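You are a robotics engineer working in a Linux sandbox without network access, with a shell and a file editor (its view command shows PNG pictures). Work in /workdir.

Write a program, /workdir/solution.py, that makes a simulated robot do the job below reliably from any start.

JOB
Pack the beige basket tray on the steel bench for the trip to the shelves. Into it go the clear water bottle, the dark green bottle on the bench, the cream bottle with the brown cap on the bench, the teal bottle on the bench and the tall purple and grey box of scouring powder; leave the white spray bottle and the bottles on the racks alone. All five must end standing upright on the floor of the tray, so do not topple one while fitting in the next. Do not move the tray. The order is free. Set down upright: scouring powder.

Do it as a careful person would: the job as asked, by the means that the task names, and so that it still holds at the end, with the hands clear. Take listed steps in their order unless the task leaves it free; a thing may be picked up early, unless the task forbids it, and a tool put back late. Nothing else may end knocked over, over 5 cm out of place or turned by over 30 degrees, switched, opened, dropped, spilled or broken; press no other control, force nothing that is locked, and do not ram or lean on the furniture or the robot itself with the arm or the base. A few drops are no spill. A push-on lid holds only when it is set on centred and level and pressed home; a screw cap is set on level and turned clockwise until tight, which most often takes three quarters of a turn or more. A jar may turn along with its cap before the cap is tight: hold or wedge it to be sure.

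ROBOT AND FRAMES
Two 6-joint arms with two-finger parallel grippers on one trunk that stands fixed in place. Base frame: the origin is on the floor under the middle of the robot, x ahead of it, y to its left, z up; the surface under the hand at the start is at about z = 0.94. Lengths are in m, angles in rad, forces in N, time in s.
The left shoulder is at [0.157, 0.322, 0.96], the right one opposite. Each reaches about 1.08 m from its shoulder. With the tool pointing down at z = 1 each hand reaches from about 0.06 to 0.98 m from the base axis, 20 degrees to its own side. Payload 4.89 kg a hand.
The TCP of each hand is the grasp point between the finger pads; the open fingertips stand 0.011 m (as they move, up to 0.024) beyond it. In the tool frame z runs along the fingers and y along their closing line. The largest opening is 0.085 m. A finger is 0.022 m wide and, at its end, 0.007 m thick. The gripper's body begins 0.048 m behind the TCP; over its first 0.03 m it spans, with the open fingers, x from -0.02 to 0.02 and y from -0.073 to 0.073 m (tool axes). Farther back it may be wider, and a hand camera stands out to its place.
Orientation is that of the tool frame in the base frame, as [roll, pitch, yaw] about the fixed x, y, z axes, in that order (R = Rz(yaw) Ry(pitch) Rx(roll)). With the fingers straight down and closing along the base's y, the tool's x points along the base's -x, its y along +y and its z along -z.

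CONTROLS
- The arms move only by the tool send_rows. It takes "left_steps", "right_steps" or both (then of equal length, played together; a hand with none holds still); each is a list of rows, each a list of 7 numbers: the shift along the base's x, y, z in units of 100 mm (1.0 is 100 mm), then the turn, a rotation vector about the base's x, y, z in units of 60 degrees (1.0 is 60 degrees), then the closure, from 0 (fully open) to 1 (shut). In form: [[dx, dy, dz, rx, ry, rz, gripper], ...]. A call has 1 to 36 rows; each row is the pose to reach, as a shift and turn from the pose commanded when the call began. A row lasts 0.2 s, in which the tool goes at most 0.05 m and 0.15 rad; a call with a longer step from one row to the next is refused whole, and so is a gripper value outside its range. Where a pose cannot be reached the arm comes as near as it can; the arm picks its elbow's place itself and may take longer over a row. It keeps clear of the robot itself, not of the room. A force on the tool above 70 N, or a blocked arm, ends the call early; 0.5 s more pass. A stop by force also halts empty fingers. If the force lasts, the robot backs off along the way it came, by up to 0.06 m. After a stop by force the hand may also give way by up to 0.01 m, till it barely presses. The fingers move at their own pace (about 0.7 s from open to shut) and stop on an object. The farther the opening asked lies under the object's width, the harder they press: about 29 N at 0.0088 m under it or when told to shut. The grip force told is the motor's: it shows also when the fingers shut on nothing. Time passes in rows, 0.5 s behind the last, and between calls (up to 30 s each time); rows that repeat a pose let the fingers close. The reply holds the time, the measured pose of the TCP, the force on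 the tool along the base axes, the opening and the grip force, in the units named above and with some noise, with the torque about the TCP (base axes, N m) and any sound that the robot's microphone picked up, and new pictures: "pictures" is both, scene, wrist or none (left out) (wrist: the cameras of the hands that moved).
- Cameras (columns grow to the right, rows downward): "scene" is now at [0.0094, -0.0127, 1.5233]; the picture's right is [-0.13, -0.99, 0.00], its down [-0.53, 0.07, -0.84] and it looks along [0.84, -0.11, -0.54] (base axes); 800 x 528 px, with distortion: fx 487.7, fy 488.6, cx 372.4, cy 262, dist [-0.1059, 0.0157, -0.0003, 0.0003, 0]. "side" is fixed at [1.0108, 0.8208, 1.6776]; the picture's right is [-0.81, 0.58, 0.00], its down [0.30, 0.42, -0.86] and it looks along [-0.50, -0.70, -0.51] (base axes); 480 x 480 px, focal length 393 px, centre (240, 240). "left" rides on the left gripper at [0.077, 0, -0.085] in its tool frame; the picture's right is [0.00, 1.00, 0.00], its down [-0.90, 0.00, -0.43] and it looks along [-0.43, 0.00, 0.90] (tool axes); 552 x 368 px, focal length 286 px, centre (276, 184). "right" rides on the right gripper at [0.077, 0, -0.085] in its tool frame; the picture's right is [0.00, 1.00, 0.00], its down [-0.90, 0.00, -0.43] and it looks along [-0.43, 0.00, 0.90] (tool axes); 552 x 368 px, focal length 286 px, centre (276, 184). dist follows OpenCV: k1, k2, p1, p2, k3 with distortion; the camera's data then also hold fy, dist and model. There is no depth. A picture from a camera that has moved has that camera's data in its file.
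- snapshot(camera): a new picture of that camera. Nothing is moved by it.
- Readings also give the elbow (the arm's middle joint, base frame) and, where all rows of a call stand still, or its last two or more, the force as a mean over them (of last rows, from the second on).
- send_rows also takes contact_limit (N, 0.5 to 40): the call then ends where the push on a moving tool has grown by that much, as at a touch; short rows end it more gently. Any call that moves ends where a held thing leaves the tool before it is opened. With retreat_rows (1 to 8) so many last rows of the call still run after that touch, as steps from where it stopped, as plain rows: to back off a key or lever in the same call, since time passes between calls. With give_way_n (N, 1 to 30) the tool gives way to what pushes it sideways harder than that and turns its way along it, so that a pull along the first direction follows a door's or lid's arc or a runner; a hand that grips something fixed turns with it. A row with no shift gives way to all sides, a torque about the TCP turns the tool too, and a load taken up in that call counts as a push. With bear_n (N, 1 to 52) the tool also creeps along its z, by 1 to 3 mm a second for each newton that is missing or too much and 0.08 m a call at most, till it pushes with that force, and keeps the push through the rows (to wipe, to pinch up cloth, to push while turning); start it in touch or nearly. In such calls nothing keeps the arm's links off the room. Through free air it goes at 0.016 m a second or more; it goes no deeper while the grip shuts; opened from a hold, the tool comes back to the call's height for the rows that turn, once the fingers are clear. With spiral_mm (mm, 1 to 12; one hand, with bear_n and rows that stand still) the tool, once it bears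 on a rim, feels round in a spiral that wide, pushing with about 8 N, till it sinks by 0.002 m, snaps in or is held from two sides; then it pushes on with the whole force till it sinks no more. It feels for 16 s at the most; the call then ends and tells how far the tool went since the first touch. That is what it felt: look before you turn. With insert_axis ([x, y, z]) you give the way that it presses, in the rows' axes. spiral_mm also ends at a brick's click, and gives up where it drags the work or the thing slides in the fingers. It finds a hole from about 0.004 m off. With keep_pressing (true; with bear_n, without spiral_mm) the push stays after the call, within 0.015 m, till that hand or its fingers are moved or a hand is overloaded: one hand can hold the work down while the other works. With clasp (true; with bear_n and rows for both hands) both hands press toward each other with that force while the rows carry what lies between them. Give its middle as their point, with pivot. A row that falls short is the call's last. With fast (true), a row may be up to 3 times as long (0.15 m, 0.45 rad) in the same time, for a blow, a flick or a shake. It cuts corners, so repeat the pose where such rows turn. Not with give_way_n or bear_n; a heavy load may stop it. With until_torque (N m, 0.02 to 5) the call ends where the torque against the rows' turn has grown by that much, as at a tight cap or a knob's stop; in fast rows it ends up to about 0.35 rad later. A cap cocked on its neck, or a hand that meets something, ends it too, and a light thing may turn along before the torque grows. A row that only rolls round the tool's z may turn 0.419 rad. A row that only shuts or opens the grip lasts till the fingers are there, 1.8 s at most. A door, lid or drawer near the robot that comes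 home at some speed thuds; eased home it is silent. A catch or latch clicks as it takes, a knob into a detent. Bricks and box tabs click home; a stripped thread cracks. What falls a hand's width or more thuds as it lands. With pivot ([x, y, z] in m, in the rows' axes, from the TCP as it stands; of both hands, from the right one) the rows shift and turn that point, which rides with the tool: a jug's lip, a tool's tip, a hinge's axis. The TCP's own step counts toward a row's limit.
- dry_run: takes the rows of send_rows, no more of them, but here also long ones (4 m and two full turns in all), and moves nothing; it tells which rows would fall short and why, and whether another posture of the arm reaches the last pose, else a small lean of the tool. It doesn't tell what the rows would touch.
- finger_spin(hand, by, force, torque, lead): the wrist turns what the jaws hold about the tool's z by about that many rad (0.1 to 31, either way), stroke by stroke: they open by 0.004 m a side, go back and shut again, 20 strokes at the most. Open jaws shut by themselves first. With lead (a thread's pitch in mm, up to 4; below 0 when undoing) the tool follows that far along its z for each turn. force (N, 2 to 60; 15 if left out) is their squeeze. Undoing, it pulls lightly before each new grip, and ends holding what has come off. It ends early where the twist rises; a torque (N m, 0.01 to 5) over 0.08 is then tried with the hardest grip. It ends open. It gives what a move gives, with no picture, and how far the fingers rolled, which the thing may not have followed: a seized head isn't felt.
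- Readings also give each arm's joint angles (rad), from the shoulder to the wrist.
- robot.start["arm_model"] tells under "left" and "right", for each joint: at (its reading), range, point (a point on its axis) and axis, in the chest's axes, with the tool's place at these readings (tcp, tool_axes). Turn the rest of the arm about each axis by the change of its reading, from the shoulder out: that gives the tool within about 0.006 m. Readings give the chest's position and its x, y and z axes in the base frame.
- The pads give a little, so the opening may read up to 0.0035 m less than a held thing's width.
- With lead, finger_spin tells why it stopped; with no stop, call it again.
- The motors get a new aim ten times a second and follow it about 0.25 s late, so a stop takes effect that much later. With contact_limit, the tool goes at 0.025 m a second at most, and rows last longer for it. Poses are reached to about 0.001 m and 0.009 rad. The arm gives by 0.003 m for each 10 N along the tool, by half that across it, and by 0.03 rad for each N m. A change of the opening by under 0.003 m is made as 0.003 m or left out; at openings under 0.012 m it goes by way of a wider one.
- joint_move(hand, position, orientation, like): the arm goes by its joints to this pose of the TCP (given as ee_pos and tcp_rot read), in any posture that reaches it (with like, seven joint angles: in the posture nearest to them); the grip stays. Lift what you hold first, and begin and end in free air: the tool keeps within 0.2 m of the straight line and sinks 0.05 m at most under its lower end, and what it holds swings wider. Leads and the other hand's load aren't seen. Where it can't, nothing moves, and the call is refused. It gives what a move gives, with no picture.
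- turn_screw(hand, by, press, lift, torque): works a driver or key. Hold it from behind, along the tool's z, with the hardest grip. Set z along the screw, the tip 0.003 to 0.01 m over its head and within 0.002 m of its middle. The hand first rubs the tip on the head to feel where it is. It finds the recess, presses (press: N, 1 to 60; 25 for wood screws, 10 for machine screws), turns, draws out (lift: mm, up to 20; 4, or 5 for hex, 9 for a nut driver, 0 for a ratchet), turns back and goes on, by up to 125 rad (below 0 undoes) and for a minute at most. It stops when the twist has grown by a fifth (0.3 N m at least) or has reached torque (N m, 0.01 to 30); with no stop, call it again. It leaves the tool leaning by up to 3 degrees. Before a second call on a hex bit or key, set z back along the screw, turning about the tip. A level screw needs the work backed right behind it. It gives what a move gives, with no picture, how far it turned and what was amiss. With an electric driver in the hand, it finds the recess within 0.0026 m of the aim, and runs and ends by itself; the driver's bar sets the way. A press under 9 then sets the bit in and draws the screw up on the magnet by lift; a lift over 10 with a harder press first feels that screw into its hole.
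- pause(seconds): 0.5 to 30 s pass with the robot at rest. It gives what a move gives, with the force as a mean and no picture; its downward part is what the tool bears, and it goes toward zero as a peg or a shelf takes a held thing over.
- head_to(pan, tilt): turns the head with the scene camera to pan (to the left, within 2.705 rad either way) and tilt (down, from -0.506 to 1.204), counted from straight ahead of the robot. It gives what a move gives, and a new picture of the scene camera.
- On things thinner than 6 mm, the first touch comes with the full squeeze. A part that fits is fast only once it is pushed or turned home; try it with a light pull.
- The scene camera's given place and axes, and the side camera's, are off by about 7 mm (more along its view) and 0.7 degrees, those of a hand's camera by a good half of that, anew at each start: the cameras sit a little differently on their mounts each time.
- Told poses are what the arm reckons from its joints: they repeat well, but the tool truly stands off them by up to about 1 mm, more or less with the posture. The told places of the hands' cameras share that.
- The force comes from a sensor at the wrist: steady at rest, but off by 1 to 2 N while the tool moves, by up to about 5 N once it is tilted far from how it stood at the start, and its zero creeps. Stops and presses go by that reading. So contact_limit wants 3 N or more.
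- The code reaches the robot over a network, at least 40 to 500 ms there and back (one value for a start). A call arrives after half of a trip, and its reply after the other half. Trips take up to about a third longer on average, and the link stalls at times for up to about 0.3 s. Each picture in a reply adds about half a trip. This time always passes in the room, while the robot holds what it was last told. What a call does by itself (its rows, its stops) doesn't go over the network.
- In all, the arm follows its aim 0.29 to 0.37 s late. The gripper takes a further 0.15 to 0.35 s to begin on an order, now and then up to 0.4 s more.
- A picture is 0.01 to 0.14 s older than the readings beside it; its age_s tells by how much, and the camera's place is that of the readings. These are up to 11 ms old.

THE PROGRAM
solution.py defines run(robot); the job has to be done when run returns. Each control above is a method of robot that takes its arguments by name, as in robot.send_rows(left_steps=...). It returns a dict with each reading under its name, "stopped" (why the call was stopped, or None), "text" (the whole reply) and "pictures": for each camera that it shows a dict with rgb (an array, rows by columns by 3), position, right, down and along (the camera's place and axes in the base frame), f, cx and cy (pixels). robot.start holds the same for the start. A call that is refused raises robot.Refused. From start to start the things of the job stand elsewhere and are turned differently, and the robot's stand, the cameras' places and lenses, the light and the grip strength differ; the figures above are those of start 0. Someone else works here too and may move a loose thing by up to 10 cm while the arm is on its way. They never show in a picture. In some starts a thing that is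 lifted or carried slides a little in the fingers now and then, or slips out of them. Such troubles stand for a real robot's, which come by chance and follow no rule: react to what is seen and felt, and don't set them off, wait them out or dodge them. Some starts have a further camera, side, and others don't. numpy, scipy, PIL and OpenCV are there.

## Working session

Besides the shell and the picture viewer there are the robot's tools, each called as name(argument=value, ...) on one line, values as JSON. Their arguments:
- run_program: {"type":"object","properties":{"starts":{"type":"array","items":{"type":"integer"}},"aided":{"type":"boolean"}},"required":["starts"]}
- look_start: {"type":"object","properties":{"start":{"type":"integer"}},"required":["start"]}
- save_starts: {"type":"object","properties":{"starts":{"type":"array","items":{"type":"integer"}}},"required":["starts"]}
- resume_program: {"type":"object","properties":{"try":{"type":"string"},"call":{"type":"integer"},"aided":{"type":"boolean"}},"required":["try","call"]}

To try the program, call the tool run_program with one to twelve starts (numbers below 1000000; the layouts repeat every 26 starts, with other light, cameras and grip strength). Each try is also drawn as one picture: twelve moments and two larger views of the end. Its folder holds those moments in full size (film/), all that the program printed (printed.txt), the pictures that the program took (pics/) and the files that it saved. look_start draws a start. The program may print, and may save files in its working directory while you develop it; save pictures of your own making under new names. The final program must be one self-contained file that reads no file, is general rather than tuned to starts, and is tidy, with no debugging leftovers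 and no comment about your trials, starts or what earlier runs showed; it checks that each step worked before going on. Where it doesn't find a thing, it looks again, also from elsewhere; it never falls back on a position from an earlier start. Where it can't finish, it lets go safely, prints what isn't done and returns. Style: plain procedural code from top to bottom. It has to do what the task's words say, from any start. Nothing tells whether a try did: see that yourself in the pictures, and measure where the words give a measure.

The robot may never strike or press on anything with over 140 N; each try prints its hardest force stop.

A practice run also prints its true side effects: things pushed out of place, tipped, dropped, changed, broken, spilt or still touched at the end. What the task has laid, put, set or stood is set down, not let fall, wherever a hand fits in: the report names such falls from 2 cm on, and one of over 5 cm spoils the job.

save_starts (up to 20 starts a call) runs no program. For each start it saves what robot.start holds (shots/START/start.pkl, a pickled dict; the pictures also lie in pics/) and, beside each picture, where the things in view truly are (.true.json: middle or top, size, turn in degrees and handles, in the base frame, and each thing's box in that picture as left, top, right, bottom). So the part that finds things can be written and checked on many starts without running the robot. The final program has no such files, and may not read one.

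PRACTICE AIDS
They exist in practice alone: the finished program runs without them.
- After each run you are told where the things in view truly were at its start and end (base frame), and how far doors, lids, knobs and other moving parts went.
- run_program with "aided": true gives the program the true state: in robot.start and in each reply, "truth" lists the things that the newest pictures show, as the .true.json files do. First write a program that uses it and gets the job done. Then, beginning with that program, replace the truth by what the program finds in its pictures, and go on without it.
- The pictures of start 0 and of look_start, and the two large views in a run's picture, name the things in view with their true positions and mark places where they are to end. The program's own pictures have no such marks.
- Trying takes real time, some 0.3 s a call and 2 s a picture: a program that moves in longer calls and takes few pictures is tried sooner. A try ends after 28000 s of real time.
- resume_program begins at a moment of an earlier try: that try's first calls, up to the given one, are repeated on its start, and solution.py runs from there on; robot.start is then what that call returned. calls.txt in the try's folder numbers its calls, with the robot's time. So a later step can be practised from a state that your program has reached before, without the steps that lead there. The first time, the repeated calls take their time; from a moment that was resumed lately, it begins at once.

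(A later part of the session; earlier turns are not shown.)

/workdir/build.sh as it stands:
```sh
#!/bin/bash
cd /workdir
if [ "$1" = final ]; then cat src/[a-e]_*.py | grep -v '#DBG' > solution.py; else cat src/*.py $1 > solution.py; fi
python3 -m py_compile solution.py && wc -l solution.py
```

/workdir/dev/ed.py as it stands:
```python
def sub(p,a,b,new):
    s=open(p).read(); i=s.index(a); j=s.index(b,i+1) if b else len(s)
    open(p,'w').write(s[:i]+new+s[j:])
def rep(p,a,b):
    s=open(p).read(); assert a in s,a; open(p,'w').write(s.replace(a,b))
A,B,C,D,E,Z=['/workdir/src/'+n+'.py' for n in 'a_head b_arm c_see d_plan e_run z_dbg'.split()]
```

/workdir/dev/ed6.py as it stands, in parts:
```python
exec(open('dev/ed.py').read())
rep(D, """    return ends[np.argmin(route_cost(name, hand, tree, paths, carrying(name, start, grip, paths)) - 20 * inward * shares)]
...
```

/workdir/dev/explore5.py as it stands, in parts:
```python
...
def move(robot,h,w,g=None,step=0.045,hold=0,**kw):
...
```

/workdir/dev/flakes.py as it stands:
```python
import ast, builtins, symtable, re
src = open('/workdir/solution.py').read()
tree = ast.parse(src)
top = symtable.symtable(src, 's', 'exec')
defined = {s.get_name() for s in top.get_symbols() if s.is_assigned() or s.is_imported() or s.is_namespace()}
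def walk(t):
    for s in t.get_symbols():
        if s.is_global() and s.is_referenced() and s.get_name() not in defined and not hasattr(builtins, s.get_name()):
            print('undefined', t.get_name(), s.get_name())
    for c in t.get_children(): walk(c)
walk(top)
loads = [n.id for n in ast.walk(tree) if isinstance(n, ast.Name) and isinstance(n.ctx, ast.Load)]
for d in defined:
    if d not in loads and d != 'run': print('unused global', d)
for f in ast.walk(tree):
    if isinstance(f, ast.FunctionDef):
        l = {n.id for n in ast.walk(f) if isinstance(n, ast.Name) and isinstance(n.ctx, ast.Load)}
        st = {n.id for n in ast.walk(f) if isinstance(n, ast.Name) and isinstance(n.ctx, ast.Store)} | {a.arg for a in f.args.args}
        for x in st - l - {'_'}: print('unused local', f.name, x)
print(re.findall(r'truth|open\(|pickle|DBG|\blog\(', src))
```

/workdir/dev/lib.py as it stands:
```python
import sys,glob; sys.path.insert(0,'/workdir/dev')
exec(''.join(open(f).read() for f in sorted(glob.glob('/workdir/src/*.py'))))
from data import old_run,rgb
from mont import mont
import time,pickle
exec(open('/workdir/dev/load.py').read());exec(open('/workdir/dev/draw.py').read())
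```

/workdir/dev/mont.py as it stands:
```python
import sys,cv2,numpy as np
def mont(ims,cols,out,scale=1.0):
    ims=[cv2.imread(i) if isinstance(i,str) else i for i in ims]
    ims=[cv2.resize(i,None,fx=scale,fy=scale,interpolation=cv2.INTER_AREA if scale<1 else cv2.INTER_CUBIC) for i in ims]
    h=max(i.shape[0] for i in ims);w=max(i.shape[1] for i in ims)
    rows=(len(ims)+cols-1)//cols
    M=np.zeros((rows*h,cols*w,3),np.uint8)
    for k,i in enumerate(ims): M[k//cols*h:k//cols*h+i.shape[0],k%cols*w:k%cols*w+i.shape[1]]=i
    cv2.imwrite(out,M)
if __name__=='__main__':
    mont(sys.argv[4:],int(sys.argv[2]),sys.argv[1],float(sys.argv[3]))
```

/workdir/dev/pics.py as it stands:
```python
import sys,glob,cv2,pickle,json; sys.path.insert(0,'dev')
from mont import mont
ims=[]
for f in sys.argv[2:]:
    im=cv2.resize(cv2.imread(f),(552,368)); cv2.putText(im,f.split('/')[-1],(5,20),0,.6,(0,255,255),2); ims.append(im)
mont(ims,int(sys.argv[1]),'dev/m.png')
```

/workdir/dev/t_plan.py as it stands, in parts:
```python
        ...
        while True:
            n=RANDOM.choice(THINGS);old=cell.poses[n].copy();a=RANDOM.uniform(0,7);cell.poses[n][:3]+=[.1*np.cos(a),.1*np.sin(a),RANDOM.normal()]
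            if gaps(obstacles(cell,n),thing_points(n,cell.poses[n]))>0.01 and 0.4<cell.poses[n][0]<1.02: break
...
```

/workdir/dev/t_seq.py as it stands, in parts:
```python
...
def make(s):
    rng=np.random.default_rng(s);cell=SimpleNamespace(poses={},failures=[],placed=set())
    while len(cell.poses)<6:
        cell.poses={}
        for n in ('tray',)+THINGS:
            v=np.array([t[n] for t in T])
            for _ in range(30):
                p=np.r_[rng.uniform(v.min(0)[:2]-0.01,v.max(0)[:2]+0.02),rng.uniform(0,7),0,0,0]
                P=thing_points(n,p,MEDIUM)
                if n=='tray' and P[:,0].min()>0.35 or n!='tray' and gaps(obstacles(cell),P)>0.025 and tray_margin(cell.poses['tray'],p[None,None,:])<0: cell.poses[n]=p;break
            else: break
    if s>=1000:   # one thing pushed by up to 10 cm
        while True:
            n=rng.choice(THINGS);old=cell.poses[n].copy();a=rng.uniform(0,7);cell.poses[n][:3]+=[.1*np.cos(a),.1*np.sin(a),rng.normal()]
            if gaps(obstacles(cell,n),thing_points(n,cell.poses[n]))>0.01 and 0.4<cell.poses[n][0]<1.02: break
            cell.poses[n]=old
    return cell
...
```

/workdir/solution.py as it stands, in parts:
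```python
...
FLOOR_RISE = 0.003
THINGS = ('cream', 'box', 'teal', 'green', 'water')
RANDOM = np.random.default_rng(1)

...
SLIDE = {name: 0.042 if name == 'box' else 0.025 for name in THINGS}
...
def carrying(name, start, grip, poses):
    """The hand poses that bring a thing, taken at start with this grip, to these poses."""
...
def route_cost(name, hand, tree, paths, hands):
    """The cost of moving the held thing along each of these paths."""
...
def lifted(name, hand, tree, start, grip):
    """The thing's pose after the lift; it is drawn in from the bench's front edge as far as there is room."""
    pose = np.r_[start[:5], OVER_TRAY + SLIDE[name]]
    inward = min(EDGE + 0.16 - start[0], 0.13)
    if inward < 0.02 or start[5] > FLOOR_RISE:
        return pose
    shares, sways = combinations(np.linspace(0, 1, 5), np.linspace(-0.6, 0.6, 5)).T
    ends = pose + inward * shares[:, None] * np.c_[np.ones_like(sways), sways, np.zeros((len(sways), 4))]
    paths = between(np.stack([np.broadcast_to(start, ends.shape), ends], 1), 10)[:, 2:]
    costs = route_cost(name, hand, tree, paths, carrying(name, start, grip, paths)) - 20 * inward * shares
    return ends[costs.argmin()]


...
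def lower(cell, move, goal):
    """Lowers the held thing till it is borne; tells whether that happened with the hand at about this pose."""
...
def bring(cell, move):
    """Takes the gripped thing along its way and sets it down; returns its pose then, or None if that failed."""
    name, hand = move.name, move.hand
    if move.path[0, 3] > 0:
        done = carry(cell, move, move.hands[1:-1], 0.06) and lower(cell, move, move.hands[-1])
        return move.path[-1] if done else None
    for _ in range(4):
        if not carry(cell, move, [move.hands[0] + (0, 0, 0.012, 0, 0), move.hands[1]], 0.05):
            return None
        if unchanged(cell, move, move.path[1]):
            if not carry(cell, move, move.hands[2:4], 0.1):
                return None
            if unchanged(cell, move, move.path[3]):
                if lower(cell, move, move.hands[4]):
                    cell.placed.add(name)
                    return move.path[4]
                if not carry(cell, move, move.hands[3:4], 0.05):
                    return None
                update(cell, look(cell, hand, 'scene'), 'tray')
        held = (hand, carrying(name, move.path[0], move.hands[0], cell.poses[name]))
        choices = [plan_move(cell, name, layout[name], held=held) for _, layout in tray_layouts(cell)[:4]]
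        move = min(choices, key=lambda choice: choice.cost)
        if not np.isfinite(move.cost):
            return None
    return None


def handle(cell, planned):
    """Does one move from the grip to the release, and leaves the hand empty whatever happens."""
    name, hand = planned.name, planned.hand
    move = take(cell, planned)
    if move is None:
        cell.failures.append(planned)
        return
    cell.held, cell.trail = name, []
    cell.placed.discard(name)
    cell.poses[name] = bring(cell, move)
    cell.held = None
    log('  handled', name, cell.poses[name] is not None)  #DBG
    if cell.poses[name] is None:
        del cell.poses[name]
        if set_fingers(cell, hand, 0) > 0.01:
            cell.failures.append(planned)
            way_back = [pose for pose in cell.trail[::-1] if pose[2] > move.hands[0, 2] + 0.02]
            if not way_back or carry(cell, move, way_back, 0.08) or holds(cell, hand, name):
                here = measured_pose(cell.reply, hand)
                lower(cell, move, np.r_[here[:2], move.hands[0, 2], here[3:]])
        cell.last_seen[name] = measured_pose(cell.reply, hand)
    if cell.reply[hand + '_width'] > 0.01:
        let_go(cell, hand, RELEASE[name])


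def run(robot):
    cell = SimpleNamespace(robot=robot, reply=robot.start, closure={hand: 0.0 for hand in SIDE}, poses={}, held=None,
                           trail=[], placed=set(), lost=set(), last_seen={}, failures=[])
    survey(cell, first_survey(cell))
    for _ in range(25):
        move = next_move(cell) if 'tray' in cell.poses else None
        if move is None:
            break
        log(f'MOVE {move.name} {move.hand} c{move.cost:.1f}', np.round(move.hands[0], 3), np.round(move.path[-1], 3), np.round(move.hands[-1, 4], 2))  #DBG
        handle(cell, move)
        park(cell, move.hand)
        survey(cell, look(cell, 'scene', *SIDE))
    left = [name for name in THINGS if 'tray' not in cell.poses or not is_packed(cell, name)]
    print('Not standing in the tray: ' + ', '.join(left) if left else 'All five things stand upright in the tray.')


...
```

```bash
cd /workdir && grep -vE "shown|locate" runs/029_start246/log.txt | cut -c1-170 | sed -n '5,22p'; echo ...; awk '/^MOVE green/{n=1} /^MOVE water/{n=0} n' runs/029_start246/log.txt | cut -c1-170; grep -h " err " runs/029_*/log.txt | awk 'NR%12==0' | cut -c1-150; P=runs/029_start246/pics; ls $P/*.png | sed -n '9,16p' | xargs python3 dev/pics.py 4
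```

```text
   err tray 2,1,-0 | cream 1,2,2 | box -2,0,-2 | green 2,2,-2 | water -1,0,0
    t=33.2 left n=13 [0.5  0.1  1.36] [0 0 0 2 6] w=0.0852 F=[0.0, 0.4, 0.1] 
    t=37.5 left n=13 [0.4  0.5  1.42] [ 0  0  1  0 -5] w=0.0852 F=[0.4, -0.3, 0.3] 
    t=45.2 right n=13 [ 0.501 -0.101  1.36 ] [ 1 -1  0  5  3] w=0.0852 F=[0.1, -0.4, -0.2] 
    t=49.5 right n=13 [ 0.399 -0.5    1.421] [-1  0  1 -4  2] w=0.0852 F=[0.4, 0.7, -0.8] 
    t=57.0 left n=9 [0.6   0.45  1.359] [ 0  0 -1 -3 -1] w=0.0852 F=[-0.6, -0.3, -0.2] 
    t=60.5 left n=9 [0.4   0.5   1.421] [0 0 1 5 6] w=0.0852 F=[0.1, 0.3, 0.3] 
    t=67.8 right n=9 [ 0.6  -0.45  1.36] [ 0  0  0 -2 -1] w=0.0852 F=[0.0, 0.2, -0.5] 
    t=71.3 right n=9 [ 0.4   -0.501  1.42 ] [ 0 -1  0  0  2] w=0.0852 F=[0.2, 0.5, -1.2] 
   FOUND teal [ 0.749 -0.499  0.334  0.     0.     0.   ]
   err tray 2,1,-0 | cream 1,2,2 | box -2,0,-2 | green 2,2,-2 | water -1,0,0 | teal 0,1,-1
MOVE cream left c2.7 [ 0.929  0.121  1.163 -0.331  0.8  ] [ 0.726 -0.15  -0.539  0.     0.     0.003] 0.8
    t=104.2 left n=18 [0.881 0.137 1.246] [ 0  0  0 -5 -2] w=0.0852 F=[0.9, 0.6, 1.9] 
  look ['left', 'scene'] tray q0.76/1.00 cream q0.75/1.00 box q0.77/0.95 green q0.66/0.47 water q0.00/0.00 teal q0.75/1.00
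   refit cream [ -0.  -3. -40.   0.   0.   0.]
   err tray 2,1,-0 | cream 0,-1,-0 | box -2,0,-2 | green 2,2,-2 | water -1,0,0 | teal 0,1,-1
    t=108.4 left n=3 [0.881 0.135 1.247] [ 0  1  1 -2  0] w=0.0852 F=[1.1, 0.9, 1.3] 
    t=113.9 left n=22 [0.929 0.118 1.162] [ 0  0  0 -2  0] w=0.0852 F=[1.2, 0.7, 1.6] 
...
MOVE green right c1.8 [ 0.466 -0.472  1.165 -0.129  0.3  ] [ 0.585 -0.188  0.966  0.     0.     0.003] 0.3
    t=266.6 right n=9 [ 0.446 -0.47   1.267] [ 1  0  0  2 -3] w=0.0852 F=[0.6, 0.2, -0.2] 
  look ['right', 'scene'] tray q0.75/0.57 cream q0.63/0.71 box q0.74/1.00 green q0.73/1.00 water q0.76/1.00 teal q0.77/1.00
    shown green q0.75/1.00 top 0.91
   refit green [-1. -1. 43.  0.  0.  0.]
   err tray 2,1,-0 | cream 1,0,-1 | box -4,1,-1 | green 1,1,0 | water -1,0,0 | teal 2,-1,0
    t=270.9 right n=3 [ 0.445 -0.471  1.267] [ 0  0  0 -1 -4] w=0.0852 F=[0.6, 0.1, -0.6] 
    t=276.5 right n=23 [ 0.464 -0.474  1.165] [-1  0  0 -2  4] w=0.0852 F=[0.7, -0.1, -0.1] 
  at grip [ 0 0.8103091 ]
    t=279.8 right n=0 [ 0.464 -0.474  1.165]  w=0.0321 F=[-0.2, -0.8, 0.4] 
    t=284.9 right n=20 [ 0.596 -0.474  1.269] [ 1  0 -1 -2  0] w=0.0315 F=[0.4, 0.1, -6.4] 
  look ['right', 'scene'] tray q0.82/0.57 cream q0.60/0.71 box q0.78/1.00 water q0.76/1.00 teal q0.63/1.00
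   err tray 2,1,-0 | cream 1,0,-1 | box -4,1,-1 | green -3,-0,1 | water -1,0,0 | teal 2,-1,0
    t=291.7 right n=18 [ 0.582 -0.189  1.27 ] [-1  1  0  0 -3] w=0.0315 F=[0.1, 0.2, -6.4] 
  look ['right', 'scene'] tray q0.80/0.54 cream q0.58/0.59 box q0.65/1.00 water q0.75/1.00 teal q0.66/0.82
   err tray 2,1,-0 | cream 1,0,-1 | box -4,1,-1 | green 1,-0,2 | water -1,0,0 | teal 2,-1,0
    t=299.7 right n=25 [ 0.582 -0.189  1.168] [ 0  0 10 -1  2] w=0.0315 F=[0.4, 0.5, -5.6] STOP stopped in row 24 (right hand): the force on the tool changed by as much a
  handled green True
    t=302.2 right n=0 [ 0.582 -0.189  1.169]  w=0.0609 F=[0.6, 0.1, -0.7] 
    t=305.4 right n=11 [ 0.563 -0.198  1.27 ] [0 0 0 0 0] w=0.0609 F=[-0.2, 0.2, -1.1] 
    t=308.9 right n=12 [ 0.399 -0.499  1.42 ] [-1  1  0  0  8] w=0.0852 F=[0.1, 0.6, -0.8] 
  look ['scene', 'left', 'right'] tray q0.76/0.55 cream q0.59/0.65 box q0.72/1.00 green q0.61/1.00 water q0.75/1.00 teal q0.69/1.00
   err tray 2,1,-0 | cream 1,0,-1 | box -4,1,-1 | green -2,-1,2 | water -1,0,0 | teal 2,-1,0
   err tray 3,-1,-0 | cream -0,-1,-3 | box 1,-0,0 | green 1,0,-1 | water 1,-0,0 | teal 0,-0,-1
   err tray 0,-1,-1 | cream -1,-2,3 | box -0,-1,-1 | green -0,0,1 | water 1,-1,0 | teal 0,0,-0
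   err tray 0,-1,-1 | cream 2,-0,1 | box 0,-2,1 | green -0,0,1 | water 1,-1,0 | teal 0,3,-1
   err tray 2,1,-0 | cream 0,-1,-0 | box -2,0,-2 | green 2,2,-2 | water -1,0,0 | teal 0,1,-1
   err tray 2,1,-0 | cream 1,0,-1 | box -4,1,-1 | green -3,-0,1 | water -1,0,0 | teal 2,-1,0
```

View /workdir/dev/m.png

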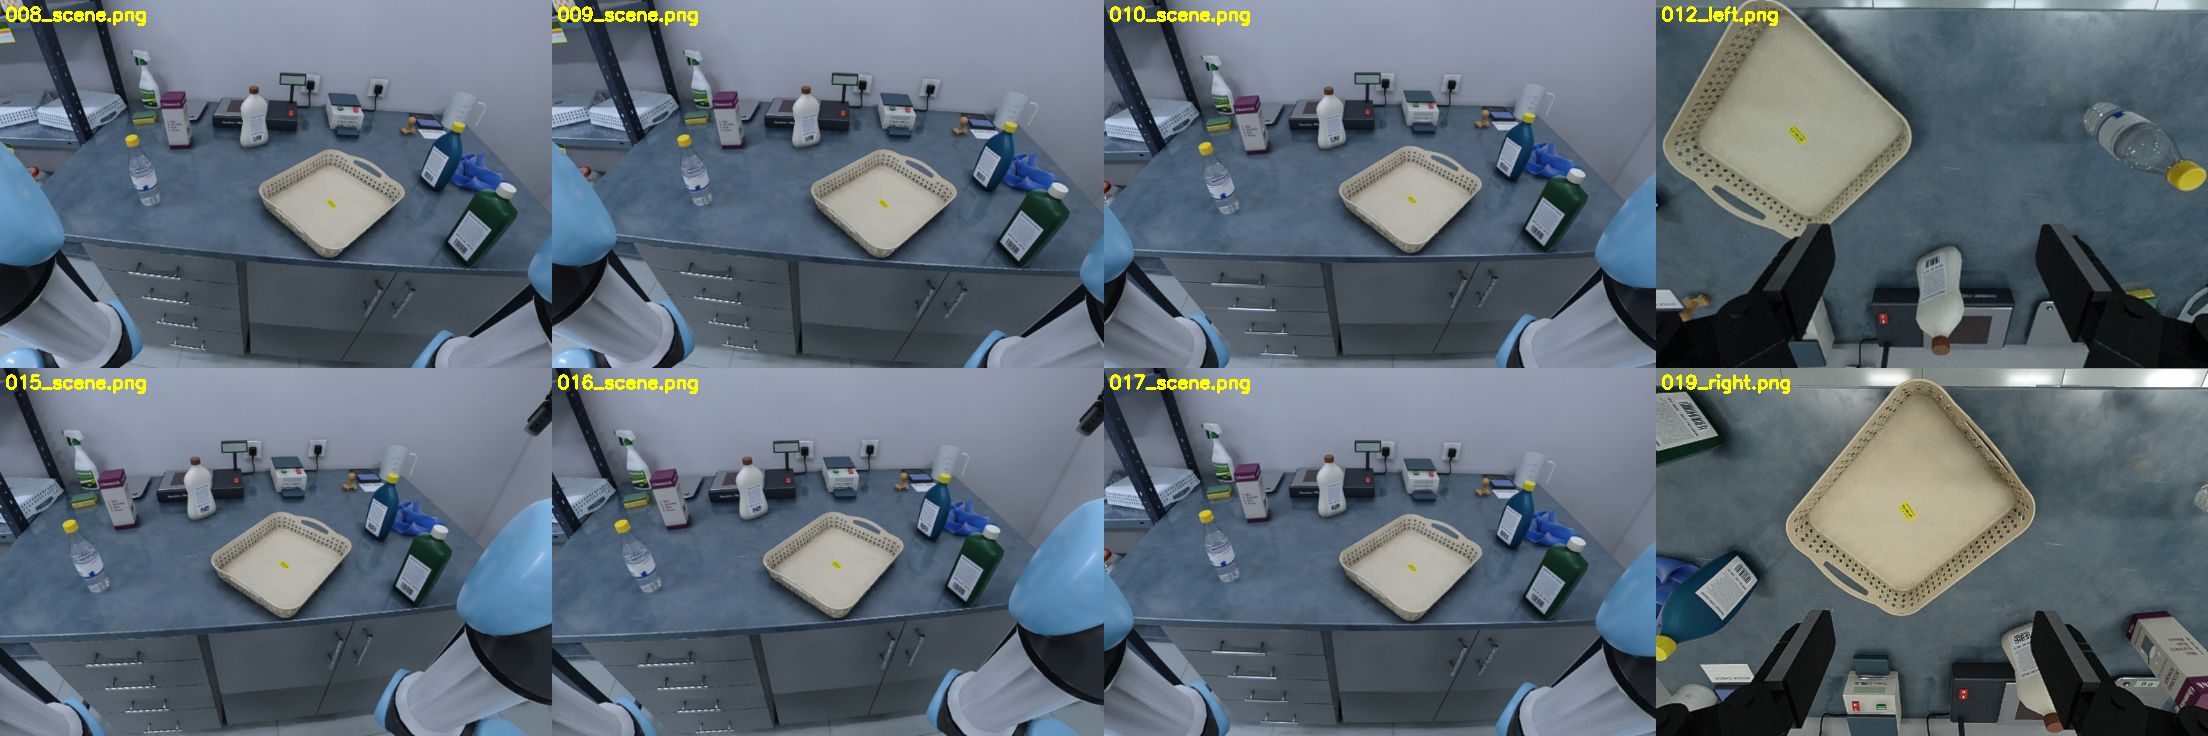

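```bash
cd /workdir && cat > dev/ed7.py <<'EOF'
exec(open('dev/ed.py').read())
rep(A, "THINGS = ('cream', 'box', 'teal', 'green', 'water')\n", """THINGS = {'cream': 'cream bottle', 'box': 'box of scouring powder', 'teal': 'teal bottle', 'green': 'green bottle',
          'water': 'water bottle'}
""")
rep(E, """                lower(cell, move, np.r_[here[:2], move.hands[0, 2], here[3:]])
""", """                lower(cell, move, np.r_[here[:2], move.hands[0, 2], here[3:]])
        else:
            print(f'The {THINGS[name]} slipped out of the fingers.')
""")
rep(E, """        handle(cell, move)
""", """        if move.path[0, 3] > 0:
            print(f'The {THINGS[move.name]} has fallen over and has to be stood up.')
        handle(cell, move)
""")
rep(E, "left = [name for name in THINGS if 'tray'", "left = [THINGS[name] for name in THINGS if 'tray'")
EOF
python3 dev/ed7.py && ./build.sh final && awk 'length > 120 {print FNR": "$0}' solution.py; python3 dev/flakes.py; grep -n "THINGS" solution.py | cut -c1-140
sed -i "s/('tray',)+THINGS/('tray',*THINGS)/; s/choice(THINGS)/choice(list(THINGS))/" dev/t_seq.py dev/t_rand.py dev/t_plan.py
export OMP_NUM_THREADS=1 OPENBLAS_NUM_THREADS=1; (python3 dev/t_fall.py test > dev/o1.txt 2>&1 & python3 dev/t_seq.py 1100:1116 > dev/o2.txt 2>&1; wait); tail -5 dev/o1.txt; cat dev/o2.txt
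```

```text
1279 solution.py
unused global _
['log(']
23:THINGS = {'cream': 'cream bottle', 'box': 'box of scouring powder', 'teal': 'teal bottle', 'green': 'green bottle',
579:RELEASE = {name: OPEN if name == 'box' else 0.06 for name in THINGS}
580:WIDTH = {name: 0.075 if name == 'box' else 0.032 for name in THINGS}
582:SLIDE = {name: 0.042 if name == 'box' else 0.025 for name in THINGS}
583:OVER_TRAY, OVER_THINGS, CLEAR_HEIGHT = 0.08, 0.24, 1.22
728:    names = [name for name in THINGS if name in cell.poses and cell.poses[name][3] == 0]
810:                         combinations(steps[1::2], steps[1::2], OVER_THINGS + SLIDE[name])])
1093:    for name in ('tray', *THINGS):
1114:        missing = [name for name in ('tray', *THINGS) if name not in cell.poses]
1130:    fallen = [name for name in THINGS if name in cell.poses and cell.poses[name][3] > 0]
1137:    standing = {name for name in THINGS if name in cell.poses and name not in fallen}
1259:            print(f'The {THINGS[name]} slipped out of the fingers.')
1274:            print(f'The {THINGS[move.name]} has fallen over and has to be stood up.')
1278:    left = [THINGS[name] for name in THINGS if 'tray' not in cell.poses or not is_packed(cell, name)]
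25 ['1tg', '6tr', '11cg', '12gg', '14cg', '15wr', '21bg', '30cr', '31tg', '34cg', '36bg', '38bg', '42cg', '43tg', '54bg', '56bg', '57cg', '62tg', '63tg', '69cg', '79cg', '81cr', '95tg', '97cg', '101br'] costs [ 3.9  6.  10.3 26.5] 168s
1100 37s  crR4 boL7 teR2 grR2 waL1 
1101 24s  crR2 boL5 teR2 grR1 waL2 
1102 27s  crR2 boL5 teR2 grR2 waL1 
1103 28s  crL4 boL2 teR2 grR1 waL2 
1104 23s  crL3 boL3 teR4 grR2 waL1 
1105 25s  crR1 boL2 teR2 grR2 waL1 
1106 21s  crL2 boL6 teR2 grR3 waL1 
1107 25s  crL3 boL5 teR3 grR2 waL2 
1108 21s  crL4 boL1 teR1 grR2 waL1 
1109 21s  crR4 boL6 teR2 grR2 waL2 
1110 13s  crR4 boL2 teR1 grR1 waL1 
1111 22s  crR4 boL3 teR2 grR1 waL1 
1112 23s  crR2 boL5 teR2 grR2 waL1 
1113 23s  crR7 boL4 teR1 grR2 waR1 
1114 25s  crR3 boL4 teR3 grR3 waR1 
1115 21s  crR1 boL2 teR4 grR8 waL1 
```

```bash
cd /workdir && cat > dev/ed8.py <<'EOF'
exec(open('dev/ed.py').read())
rep(D, """    costs = route_cost(name, hand, tree, paths, carrying(name, start, grip, paths)) - 20 * inward * shares
    return ends[costs.argmin()]
""", """    hands = carrying(name, start, grip, paths)
    paths[..., 5] = np.maximum(paths[..., 5] - SLIDE[name], 0)
    return ends[np.argmin(route_cost(name, hand, tree, paths, hands) - 20 * inward * shares)]
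""")
EOF
python3 dev/ed8.py && ./build.sh final && awk 'length > 120 {print FNR": "$0}' solution.py; python3 dev/flakes.py
export OMP_NUM_THREADS=1 OPENBLAS_NUM_THREADS=1; (python3 dev/t_plan.py 0 1 6 7 > dev/o1.txt 2>&1 & python3 dev/t_plan.py 8 9 10 11 > dev/o2.txt 2>&1; wait); cat dev/o1.txt dev/o2.txt; cp -r src src_v30; md5sum solution.py
```

```text
1280 solution.py
unused global _
['log(']
0 15s  crR c3 g29 m12 | boL c5 g20 m13 | teR c3 g35 m15 | grR c2 g32 m17 | waR c2 g37 m22 |
1 21s  crL c4 g30 m14 | boL c1 g34 m21 | teR c2 g32 m14 | grR c3 g24 m9 | waL c2 g31 m16 |
6 20s  crL c6 g30 m15 | boL c3 g25 m10 | teR c1 g32 m11 | grR c2 g27 m13 | waR c1 g32 m18 |
7 17s  crL c3 g30 m14 | boL c3 g28 m16 | teR c3 g32 m12 | grR c2 g28 m14 | waL c1 g36 m21 |
8 16s  crR c2 g31 m14 | boL c2 g30 m18 | teR c2 g37 m15 | grR c2 g27 m13 | waL c1 g35 m20 |
9 18s  crR c1 g29 m13 | boL c3 g31 m16 | teR c2 g35 m18 | grR c1 g31 m16 | waL c2 g35 m20 |
10 14s  crL c3 g25 m9 | boL c6 g30 m16 | teR c2 g35 m14 | grR c1 g30 m16 | waL c1 g36 m21 |
11 17s  crL c4 g30 m13 | boL c1 g31 m17 | teR c2 g34 m16 | grR c1 g33 m19 | waL c1 g32 m17 |
7e7e3aee3e0922ba6b5644323c4707a5  solution.py
```

run_program(starts=[248,249,250,251,252,253,254,255,256,257,258,259])

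```text
start 248: the program ran to its end; ended at 304 s after 109 calls; force stops 0; side effects: none; picture: runs/030_start248/film.png
truly, at the start (base frame, m): scouring powder box middle [0.756, 0.476, 1.04], turned -166.0 degrees; beige tray top [0.607, -0.007, 0.943], turned 62.0 degrees; tile cleaner bottle middle [0.928, 0.12, 1.051], turned 11.0 degrees; toilet cleaner bottle middle [0.772, -0.474, 1.051], turned -3.0 degrees; floor cleaner bottle middle [0.632, -0.428, 1.051], turned 80.0 degrees; water bottle middle [0.595, 0.299, 1.046], turned 2.0 degrees; bottle cap middle [0.632, -0.428, 1.156], turned 80.0 degrees; lid middle [0.595, 0.299, 1.15], turned 2.0 degrees; bottle cap middle [0.772, -0.474, 1.156], turned -3.0 degrees; basket tray middle [0.607, -0.007, 0.978], turned 62.0 degrees
truly, at the end (base frame, m): scouring powder box middle [0.656, 0.072, 1.043], turned 153.0 degrees; beige tray top [0.607, -0.007, 0.943], turned 62.0 degrees; tile cleaner bottle middle [0.674, -0.034, 1.054], turned 47.0 degrees; toilet cleaner bottle middle [0.613, -0.121, 1.054], turned -60.0 degrees; floor cleaner bottle middle [0.502, -0.076, 1.054], turned 147.0 degrees; water bottle middle [0.54, 0.018, 1.049], turned -24.0 degrees
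truly, parts that move: price checker switch turns from 8 (shut) to -8 (open) degrees: 8 at the start, 8 to 8 on the way, 8 at the end; print key slides from 0 (shut) to 3 (open) mm: -0 at the start, -0 to -0 on the way, -0 at the end; printer switch turns from 8 (shut) to -8 (open) degrees: 8 at the start, 8 to 8 on the way, 8 at the end; kitchen scale tare button slides from 0 (shut) to 2 (open) mm: -0 at the start, -0 to -0 on the way, -0 at the end; top drawer unit drawer slides from 0 (shut) to 465 (open) mm: 0 at the start, 0 to 0 on the way, 0 at the end
All five things stand upright in the tray.

start 249: the program ran to its end; ended at 285 s after 108 calls; force stops 0; side effects: none; picture: runs/030_start249/film.png
truly, at the start (base frame, m): scouring powder box middle [0.782, 0.41, 1.04], turned 75.0 degrees; beige tray top [0.541, 0.135, 0.943], turned 100.0 degrees; tile cleaner bottle middle [0.848, 0.043, 1.051], turned -37.0 degrees; toilet cleaner bottle middle [0.674, -0.293, 1.051], turned -74.0 degrees; floor cleaner bottle middle [0.425, -0.349, 1.051], turned -30.0 degrees; water bottle middle [0.489, 0.482, 1.046], turned -148.0 degrees; lid middle [0.489, 0.482, 1.15], turned -148.0 degrees; bottle cap middle [0.425, -0.349, 1.156], turned -30.0 degrees; basket tray middle [0.541, 0.135, 0.978], turned 100.0 degrees; bottle cap middle [0.674, -0.293, 1.156], turned -74.0 degrees
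truly, at the end (base frame, m): scouring powder box middle [0.585, 0.237, 1.043], turned 8.0 degrees; beige tray top [0.541, 0.135, 0.943], turned 100.0 degrees; tile cleaner bottle middle [0.59, 0.129, 1.054], turned -7.0 degrees; toilet cleaner bottle middle [0.485, 0.046, 1.054], turned -78.0 degrees; floor cleaner bottle middle [0.612, 0.038, 1.054], turned 7.0 degrees; water bottle middle [0.461, 0.216, 1.049], turned -151.0 degrees; lid middle [0.461, 0.216, 1.153], turned -151.0 degrees
truly, parts that move: price checker switch turns from 8 (shut) to -8 (open) degrees: 8 at the start, 8 to 8 on the way, 8 at the end; print key slides from 0 (shut) to 3 (open) mm: -0 at the start, -0 to -0 on the way, -0 at the end; printer switch turns from 8 (shut) to -8 (open) degrees: 8 at the start, 8 to 8 on the way, 8 at the end; printer lid turns from 0 (shut) to 100 (open) degrees: -0 at the start, -0 to -0 on the way, -0 at the end; kitchen scale tare button slides from 0 (shut) to 2 (open) mm: -0 at the start, -0 to -0 on the way, -0 at the end; top drawer unit drawer slides from 0 (shut) to 465 (open) mm: 0 at the start, 0 to 0 on the way, 0 at the end
All five things stand upright in the tray.

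start 250: the program ran to its end; ended at 379 s after 155 calls; force stops 0; side effects: none; picture: runs/030_start250/film.png
truly, at the start (base frame, m): scouring powder box middle [0.844, 0.432, 1.04], turned -98.0 degrees; beige tray top [0.5, -0.046, 0.943], turned -1.0 degrees; tile cleaner bottle middle [0.796, -0.025, 1.051], turned 7.0 degrees; toilet cleaner bottle middle [0.775, -0.203, 1.051], turned -34.0 degrees; floor cleaner bottle middle [0.607, -0.284, 1.051], turned 150.0 degrees; water bottle middle [0.627, 0.489, 1.046], turned -69.0 degrees; bottle cap middle [0.607, -0.284, 1.156], turned 150.0 degrees; lid middle [0.627, 0.489, 1.15], turned -69.0 degrees; basket tray middle [0.5, -0.046, 0.978], turned -1.0 degrees; bottle cap middle [0.775, -0.203, 1.156], turned -34.0 degrees; bottle cap middle [0.796, -0.025, 1.156], turned 7.0 degrees
truly, at the end (base frame, m): scouring powder box middle [0.509, 0.012, 1.043], turned -102.0 degrees; beige tray top [0.5, -0.046, 0.943], turned -1.0 degrees; tile cleaner bottle middle [0.607, -0.021, 1.054], turned 83.0 degrees; toilet cleaner bottle middle [0.542, -0.111, 1.054], turned -28.0 degrees; floor cleaner bottle middle [0.405, -0.113, 1.054], turned 144.0 degrees; water bottle middle [0.399, 0.025, 1.049], turned -69.0 degrees
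truly, parts that move: price checker switch turns from 8 (shut) to -8 (open) degrees: 8 at the start, 8 to 8 on the way, 8 at the end; print key slides from 0 (shut) to 3 (open) mm: -0 at the start, -0 to -0 on the way, -0 at the end; printer switch turns from 8 (shut) to -8 (open) degrees: 8 at the start, 8 to 8 on the way, 8 at the end; top drawer unit drawer slides from 0 (shut) to 465 (open) mm: 0 at the start, 0 to 0 on the way, 0 at the end; kitchen scale tare button slides from 0 (shut) to 2 (open) mm: -0 at the start, -0 to -0 on the way, -0 at the end; printer lid turns from 0 (shut) to 100 (open) degrees: -0 at the start, -0 to -0 on the way, -0 at the end
The box of scouring powder slipped out of the fingers.
The teal bottle slipped out of the fingers.
The teal bottle has fallen over and has to be stood up.
All five things stand upright in the tray.

start 251: the program ran to its end; ended at 260 s after 109 calls; force stops 0; side effects: none; picture: runs/030_start251/film.png
truly, at the start (base frame, m): scouring powder box middle [0.952, 0.285, 1.04], turned 107.0 degrees; beige tray top [0.623, -0.053, 0.943], turned 178.0 degrees; tile cleaner bottle middle [0.932, -0.113, 1.051], turned 12.0 degrees; toilet cleaner bottle middle [0.908, -0.344, 1.051], turned 137.0 degrees; floor cleaner bottle middle [0.492, -0.5, 1.051], turned -49.0 degrees; water bottle middle [0.572, 0.487, 1.046], turned 118.0 degrees; bottle cap middle [0.492, -0.5, 1.156], turned -49.0 degrees; lid middle [0.572, 0.487, 1.15], turned 118.0 degrees; basket tray middle [0.623, -0.053, 0.978], turned 178.0 degrees; bottle cap middle [0.908, -0.344, 1.156], turned 137.0 degrees
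truly, at the end (base frame, m): scouring powder box middle [0.638, 0.007, 1.043], turned 84.0 degrees; beige tray top [0.623, -0.053, 0.943], turned 178.0 degrees; tile cleaner bottle middle [0.728, -0.073, 1.054], turned 85.0 degrees; toilet cleaner bottle middle [0.622, -0.122, 1.054], turned 151.0 degrees; floor cleaner bottle middle [0.514, -0.108, 1.054], turned -93.0 degrees; water bottle middle [0.526, 0.022, 1.049], turned 92.0 degrees
truly, parts that move: print key slides from 0 (shut) to 3 (open) mm: -0 at the start, -0 to -0 on the way, -0 at the end; printer switch turns from 8 (shut) to -8 (open) degrees: 8 at the start, 8 to 8 on the way, 8 at the end; price checker switch turns from 8 (shut) to -8 (open) degrees: 8 at the start, 8 to 8 on the way, 8 at the end; printer lid turns from 0 (shut) to 100 (open) degrees: -0 at the start, -0 to -0 on the way, -0 at the end; kitchen scale tare button slides from 0 (shut) to 2 (open) mm: -0 at the start, -0 to -0 on the way, -0 at the end; top drawer unit drawer slides from 0 (shut) to 465 (open) mm: 0 at the start, 0 to 0 on the way, 0 at the end
All five things stand upright in the tray.

start 252: the program ran to its end; ended at 331 s after 119 calls; force stops 0; side effects: none; picture: runs/030_start252/film.png
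truly, at the start (base frame, m): scouring powder box middle [0.619, 0.227, 1.04], turned -105.0 degrees; beige tray top [0.489, -0.059, 0.943], turned 95.0 degrees; tile cleaner bottle middle [0.785, -0.139, 1.051], turned -120.0 degrees; toilet cleaner bottle middle [0.91, -0.514, 1.051], turned 20.0 degrees; floor cleaner bottle middle [0.477, -0.349, 1.051], turned 30.0 degrees; water bottle middle [0.483, 0.36, 1.046], turned 42.0 degrees; bottle cap middle [0.477, -0.349, 1.156], turned 30.0 degrees; lid middle [0.483, 0.36, 1.15], turned 42.0 degrees; basket tray middle [0.489, -0.059, 0.978], turned 95.0 degrees; bottle cap middle [0.785, -0.139, 1.156], turned -120.0 degrees
truly, at the end (base frame, m): scouring powder box middle [0.54, 0.039, 1.043], turned -177.0 degrees; beige tray top [0.489, -0.059, 0.943], turned 95.0 degrees; tile cleaner bottle middle [0.536, -0.062, 1.054], turned 174.0 degrees; toilet cleaner bottle middle [0.554, -0.157, 1.054], turned 2.0 degrees; floor cleaner bottle middle [0.427, -0.15, 1.054], turned 86.0 degrees; water bottle middle [0.415, 0.031, 1.049], turned 38.0 degrees; bottle cap middle [0.427, -0.15, 1.159], turned 86.0 degrees
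truly, parts that move: price checker switch turns from 8 (shut) to -8 (open) degrees: 8 at the start, 8 to 8 on the way, 8 at the end; print key slides from 0 (shut) to 3 (open) mm: -0 at the start, -0 to -0 on the way, -0 at the end; printer switch turns from 8 (shut) to -8 (open) degrees: 8 at the start, 8 to 8 on the way, 8 at the end; top drawer unit drawer slides from 0 (shut) to 465 (open) mm: 0 at the start, 0 to 0 on the way, 0 at the end; printer lid turns from 0 (shut) to 100 (open) degrees: -0 at the start, -0 to -0 on the way, -0 at the end
The teal bottle slipped out of the fingers.
All five things stand upright in the tray.

start 253: the program ran to its end; ended at 261 s after 107 calls; force stops 0; side effects: none; picture: runs/030_start253/film.png
truly, at the start (base frame, m): scouring powder box middle [0.605, 0.477, 1.04], turned -171.0 degrees; beige tray top [0.591, 0.019, 0.943], turned -167.0 degrees; tile cleaner bottle middle [0.885, -0.133, 1.051], turned -39.0 degrees; toilet cleaner bottle middle [0.468, -0.275, 1.051], turned 112.0 degrees; floor cleaner bottle middle [0.661, -0.447, 1.051], turned 167.0 degrees; water bottle middle [0.521, 0.286, 1.046], turned -28.0 degrees; bottle cap middle [0.468, -0.275, 1.156], turned 112.0 degrees; lid middle [0.521, 0.286, 1.15], turned -28.0 degrees; basket tray middle [0.591, 0.019, 0.978], turned -167.0 degrees; bottle cap middle [0.661, -0.447, 1.156], turned 167.0 degrees; bottle cap middle [0.885, -0.133, 1.156], turned -39.0 degrees
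truly, at the end (base frame, m): scouring powder box middle [0.607, 0.082, 1.043], turned -173.0 degrees; beige tray top [0.591, 0.019, 0.943], turned -167.0 degrees; tile cleaner bottle middle [0.702, -0.003, 1.054], turned -74.0 degrees; toilet cleaner bottle middle [0.502, -0.057, 1.054], turned 90.0 degrees; floor cleaner bottle middle [0.606, -0.038, 1.054], turned 132.0 degrees; water bottle middle [0.481, 0.066, 1.049], turned -30.0 degrees
truly, parts that move: print key slides from 0 (shut) to 3 (open) mm: -0 at the start, -0 to -0 on the way, -0 at the end; printer switch turns from 8 (shut) to -8 (open) degrees: 8 at the start, 8 to 8 on the way, 8 at the end; price checker switch turns from 8 (shut) to -8 (open) degrees: 8 at the start, 8 to 8 on the way, 8 at the end; printer lid turns from 0 (shut) to 100 (open) degrees: -0 at the start, -0 to -0 on the way, -0 at the end; top drawer unit drawer slides from 0 (shut) to 465 (open) mm: 0 at the start, 0 to 0 on the way, 0 at the end
All five things stand upright in the tray.

start 254: the program ran to its end; ended at 265 s after 106 calls; force stops 0; side effects: none; picture: runs/030_start254/film.png
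truly, at the start (base frame, m): scouring powder box middle [0.577, 0.327, 1.04], turned 57.0 degrees; beige tray top [0.586, 0.055, 0.943], turned 5.0 degrees; tile cleaner bottle middle [0.916, -0.056, 1.051], turned 52.0 degrees; toilet cleaner bottle middle [0.767, -0.271, 1.051], turned -53.0 degrees; floor cleaner bottle middle [0.46, -0.513, 1.051], turned -35.0 degrees; water bottle middle [0.442, 0.38, 1.046], turned -168.0 degrees; lid middle [0.442, 0.38, 1.15], turned -168.0 degrees; bottle cap middle [0.46, -0.513, 1.156], turned -35.0 degrees; bottle cap middle [0.767, -0.271, 1.156], turned -53.0 degrees; basket tray middle [0.586, 0.055, 0.978], turned 5.0 degrees
truly, at the end (base frame, m): scouring powder box middle [0.614, 0.116, 1.043], turned 75.0 degrees; beige tray top [0.586, 0.055, 0.943], turned 5.0 degrees; tile cleaner bottle middle [0.693, 0.017, 1.054], turned 95.0 degrees; toilet cleaner bottle middle [0.584, -0.003, 1.054], turned -56.0 degrees; floor cleaner bottle middle [0.488, -0.014, 1.054], turned -77.0 degrees; water bottle middle [0.485, 0.112, 1.049], turned -173.0 degrees
truly, parts that move: price checker switch turns from 8 (shut) to -8 (open) degrees: 8 at the start, 8 to 8 on the way, 8 at the end; print key slides from 0 (shut) to 3 (open) mm: -0 at the start, -0 to -0 on the way, -0 at the end; printer switch turns from 8 (shut) to -8 (open) degrees: 8 at the start, 8 to 8 on the way, 8 at the end; printer lid turns from 0 (shut) to 100 (open) degrees: -0 at the start, -0 to -0 on the way, -0 at the end; top drawer unit drawer slides from 0 (shut) to 465 (open) mm: 0 at the start, 0 to 0 on the way, 0 at the end
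All five things stand upright in the tray.

start 255: the program ran to its end; ended at 268 s after 112 calls; force stops 0; side effects: none; picture: runs/030_start255/film.png
truly, at the start (base frame, m): scouring powder box middle [0.741, 0.319, 1.04], turned -119.0 degrees; beige tray top [0.602, -0.15, 0.943], turned -76.0 degrees; tile cleaner bottle middle [0.897, 0.04, 1.051], turned -36.0 degrees; toilet cleaner bottle middle [0.856, -0.383, 1.051], turned 151.0 degrees; floor cleaner bottle middle [0.444, -0.445, 1.051], turned 110.0 degrees; water bottle middle [0.568, 0.22, 1.046], turned 99.0 degrees; bottle cap middle [0.444, -0.445, 1.156], turned 110.0 degrees; basket tray middle [0.602, -0.15, 0.978], turned -76.0 degrees; bottle cap middle [0.856, -0.383, 1.156], turned 151.0 degrees; lid middle [0.568, 0.22, 1.15], turned 99.0 degrees
truly, at the end (base frame, m): scouring powder box middle [0.634, -0.051, 1.043], turned -165.0 degrees; beige tray top [0.602, -0.15, 0.943], turned -76.0 degrees; tile cleaner bottle middle [0.678, -0.168, 1.054], turned -65.0 degrees; toilet cleaner bottle middle [0.611, -0.259, 1.054], turned -167.0 degrees; floor cleaner bottle middle [0.536, -0.187, 1.054], turned 88.0 degrees; water bottle middle [0.51, -0.073, 1.049], turned 96.0 degrees; bottle cap middle [0.611, -0.259, 1.159], turned -167.0 degrees; bottle cap middle [0.536, -0.187, 1.159], turned 88.0 degrees
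truly, parts that move: price checker switch turns from 8 (shut) to -8 (open) degrees: 8 at the start, 8 to 8 on the way, 8 at the end; print key slides from 0 (shut) to 3 (open) mm: -0 at the start, -0 to -0 on the way, -0 at the end; kitchen scale tare button slides from 0 (shut) to 2 (open) mm: -0 at the start, -0 to -0 on the way, -0 at the end; top drawer unit drawer slides from 0 (shut) to 465 (open) mm: 0 at the start, 0 to 0 on the way, 0 at the end; printer switch turns from 8 (shut) to -8 (open) degrees: 8 at the start, 8 to 8 on the way, 8 at the end; printer lid turns from 0 (shut) to 100 (open) degrees: -0 at the start, -0 to -0 on the way, -0 at the end
All five things stand upright in the tray.

start 256: the program ran to its end; ended at 286 s after 106 calls; force stops 0; side effects: none; picture: runs/030_start256/film.png
truly, at the start (base frame, m): scouring powder box middle [0.877, 0.283, 1.04], turned -85.0 degrees; beige tray top [0.606, 0.006, 0.943], turned 7.0 degrees; tile cleaner bottle middle [0.952, 0.051, 1.051], turned 180.0 degrees; toilet cleaner bottle middle [0.812, -0.499, 1.051], turned -64.0 degrees; floor cleaner bottle middle [0.666, -0.488, 1.051], turned -62.0 degrees; water bottle middle [0.737, 0.365, 1.046], turned -60.0 degrees; basket tray middle [0.606, 0.006, 0.978], turned 7.0 degrees; bottle cap middle [0.666, -0.488, 1.156], turned -62.0 degrees; lid middle [0.737, 0.365, 1.15], turned -60.0 degrees; bottle cap middle [0.812, -0.499, 1.156], turned -64.0 degrees
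truly, at the end (base frame, m): scouring powder box middle [0.687, 0.077, 1.043], turned -175.0 degrees; beige tray top [0.606, 0.006, 0.943], turned 7.0 degrees; tile cleaner bottle middle [0.71, -0.037, 1.054], turned 133.0 degrees; toilet cleaner bottle middle [0.603, -0.046, 1.054], turned -71.0 degrees; floor cleaner bottle middle [0.511, -0.066, 1.054], turned -77.0 degrees; water bottle middle [0.51, 0.056, 1.049], turned -61.0 degrees
truly, parts that move: price checker switch turns from 8 (shut) to -8 (open) degrees: 8 at the start, 8 to 8 on the way, 8 at the end; print key slides from 0 (shut) to 3 (open) mm: -0 at the start, -0 to -0 on the way, -0 at the end; printer switch turns from 8 (shut) to -8 (open) degrees: 8 at the start, 8 to 8 on the way, 8 at the end; kitchen scale tare button slides from 0 (shut) to 2 (open) mm: -0 at the start, -0 to -0 on the way, -0 at the end; top drawer unit drawer slides from 0 (shut) to 465 (open) mm: 0 at the start, 0 to 0 on the way, 0 at the end
All five things stand upright in the tray.

start 257: the program ran to its end; ended at 394 s after 155 calls; force stops 0; side effects: spare tile cleaner tipped; spare tile cleaner was dropped, not set down; picture: runs/030_start257/film.png
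truly, at the start (base frame, m): scouring powder box middle [0.91, 0.406, 1.04], turned -27.0 degrees; beige tray top [0.541, 0.106, 0.943], turned 63.0 degrees; tile cleaner bottle middle [0.861, -0.115, 1.051], turned -5.0 degrees; toilet cleaner bottle middle [0.651, -0.248, 1.051], turned -170.0 degrees; floor cleaner bottle middle [0.515, -0.437, 1.051], turned 20.0 degrees; water bottle middle [0.42, 0.487, 1.046], turned 31.0 degrees; lid middle [0.42, 0.487, 1.15], turned 31.0 degrees; bottle cap middle [0.651, -0.248, 1.156], turned -170.0 degrees; bottle cap middle [0.515, -0.437, 1.156], turned 20.0 degrees; basket tray middle [0.541, 0.106, 0.978], turned 63.0 degrees; bottle cap middle [0.861, -0.115, 1.156], turned -5.0 degrees
truly, at the end (base frame, m): scouring powder box middle [0.63, 0.154, 1.043], turned -27.0 degrees; beige tray top [0.541, 0.106, 0.943], turned 63.0 degrees; tile cleaner bottle middle [0.984, -0.268, 0.966], turned 69.0 degrees; toilet cleaner bottle middle [0.572, 0.021, 1.054], turned -125.0 degrees; floor cleaner bottle middle [0.442, 0.037, 1.054], turned -23.0 degrees; water bottle middle [0.498, 0.154, 1.049], turned 28.0 degrees; lid middle [0.498, 0.154, 1.153], turned 28.0 degrees
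truly, parts that move: printer switch turns from 8 (shut) to -8 (open) degrees: 8 at the start, 8 to 8 on the way, 8 at the end; print key slides from 0 (shut) to 3 (open) mm: -0 at the start, -0 to -0 on the way, -0 at the end; printer lid turns from 0 (shut) to 100 (open) degrees: -0 at the start, -0 to -0 on the way, -0 at the end; price checker switch turns from 8 (shut) to -8 (open) degrees: 8 at the start, 8 to 8 on the way, 8 at the end; kitchen scale tare button slides from 0 (shut) to 2 (open) mm: -0 at the start, -0 to -0 on the way, -0 at the end
The cream bottle slipped out of the fingers.
The box of scouring powder slipped out of the fingers.
The green bottle slipped out of the fingers.
The green bottle has fallen over and has to be stood up.
The green bottle slipped out of the fingers.
The green bottle has fallen over and has to be stood up.
Not standing in the tray: cream bottle

start 258: the program ran to its end; ended at 257 s after 109 calls; force stops 0; side effects: none; picture: runs/030_start258/film.png
truly, at the start (base frame, m): scouring powder box middle [0.659, 0.314, 1.04], turned 131.0 degrees; beige tray top [0.616, 0.02, 0.943], turned -70.0 degrees; tile cleaner bottle middle [0.949, 0.001, 1.051], turned -170.0 degrees; toilet cleaner bottle middle [0.889, -0.404, 1.051], turned 63.0 degrees; floor cleaner bottle middle [0.617, -0.359, 1.051], turned 81.0 degrees; water bottle middle [0.556, 0.503, 1.046], turned -146.0 degrees; lid middle [0.556, 0.503, 1.15], turned -146.0 degrees; bottle cap middle [0.617, -0.359, 1.156], turned 81.0 degrees; basket tray middle [0.616, 0.02, 0.978], turned -70.0 degrees
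truly, at the end (base frame, m): scouring powder box middle [0.641, 0.126, 1.043], turned 110.0 degrees; beige tray top [0.616, 0.02, 0.943], turned -70.0 degrees; tile cleaner bottle middle [0.662, 0.024, 1.054], turned -175.0 degrees; toilet cleaner bottle middle [0.702, -0.061, 1.054], turned 19.0 degrees; floor cleaner bottle middle [0.582, -0.083, 1.054], turned 97.0 degrees; water bottle middle [0.52, 0.088, 1.049], turned -146.0 degrees
truly, parts that move: price checker switch turns from 8 (shut) to -8 (open) degrees: 8 at the start, 8 to 8 on the way, 8 at the end; print key slides from 0 (shut) to 3 (open) mm: -0 at the start, -0 to -0 on the way, -0 at the end; printer switch turns from 8 (shut) to -8 (open) degrees: 8 at the start, 8 to 8 on the way, 8 at the end; printer lid turns from 0 (shut) to 100 (open) degrees: -0 at the start, -0 to -0 on the way, -0 at the end; top drawer unit drawer slides from 0 (shut) to 465 (open) mm: 0 at the start, 0 to 0 on the way, 0 at the end
All five things stand upright in the tray.

start 259: the program ran to its end; ended at 314 s after 109 calls; force stops 0; side effects: none; picture: runs/030_start259/film.png
truly, at the start (base frame, m): scouring powder box middle [0.766, 0.321, 1.04], turned -134.0 degrees; beige tray top [0.605, 0.027, 0.943], turned -73.0 degrees; tile cleaner bottle middle [0.939, 0.039, 1.051], turned -72.0 degrees; toilet cleaner bottle middle [0.545, -0.483, 1.051], turned -39.0 degrees; floor cleaner bottle middle [0.421, -0.37, 1.051], turned 54.0 degrees; water bottle middle [0.58, 0.345, 1.046], turned 179.0 degrees; bottle cap middle [0.421, -0.37, 1.156], turned 54.0 degrees; bottle cap middle [0.545, -0.483, 1.156], turned -39.0 degrees; lid middle [0.58, 0.345, 1.15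], turned 179.0 degrees; basket tray middle [0.605, 0.027, 0.978], turned -73.0 degrees
truly, at the end (base frame, m): scouring powder box middle [0.635, 0.132, 1.043], turned -162.0 degrees; beige tray top [0.605, 0.027, 0.943], turned -73.0 degrees; tile cleaner bottle middle [0.657, 0.028, 1.054], turned -169.0 degrees; toilet cleaner bottle middle [0.538, -0.03, 1.054], turned -64.0 degrees; floor cleaner bottle middle [0.655, -0.072, 1.054], turned 17.0 degrees; water bottle middle [0.507, 0.1, 1.049], turned 176.0 degrees
truly, parts that move: price checker switch turns from 8 (shut) to -8 (open) degrees: 8 at the start, 8 to 8 on the way, 8 at the end; print key slides from 0 (shut) to 3 (open) mm: -0 at the start, -0 to -0 on the way, -0 at the end; printer switch turns from 8 (shut) to -8 (open) degrees: 8 at the start, 8 to 8 on the way, 8 at the end; kitchen scale tare button slides from 0 (shut) to 2 (open) mm: -0 at the start, -0 to -0 on the way, -0 at the end; top drawer unit drawer slides from 0 (shut) to 465 (open) mm: 0 at the start, 0 to 0 on the way, 0 at the end
All five things stand upright in the tray.
```

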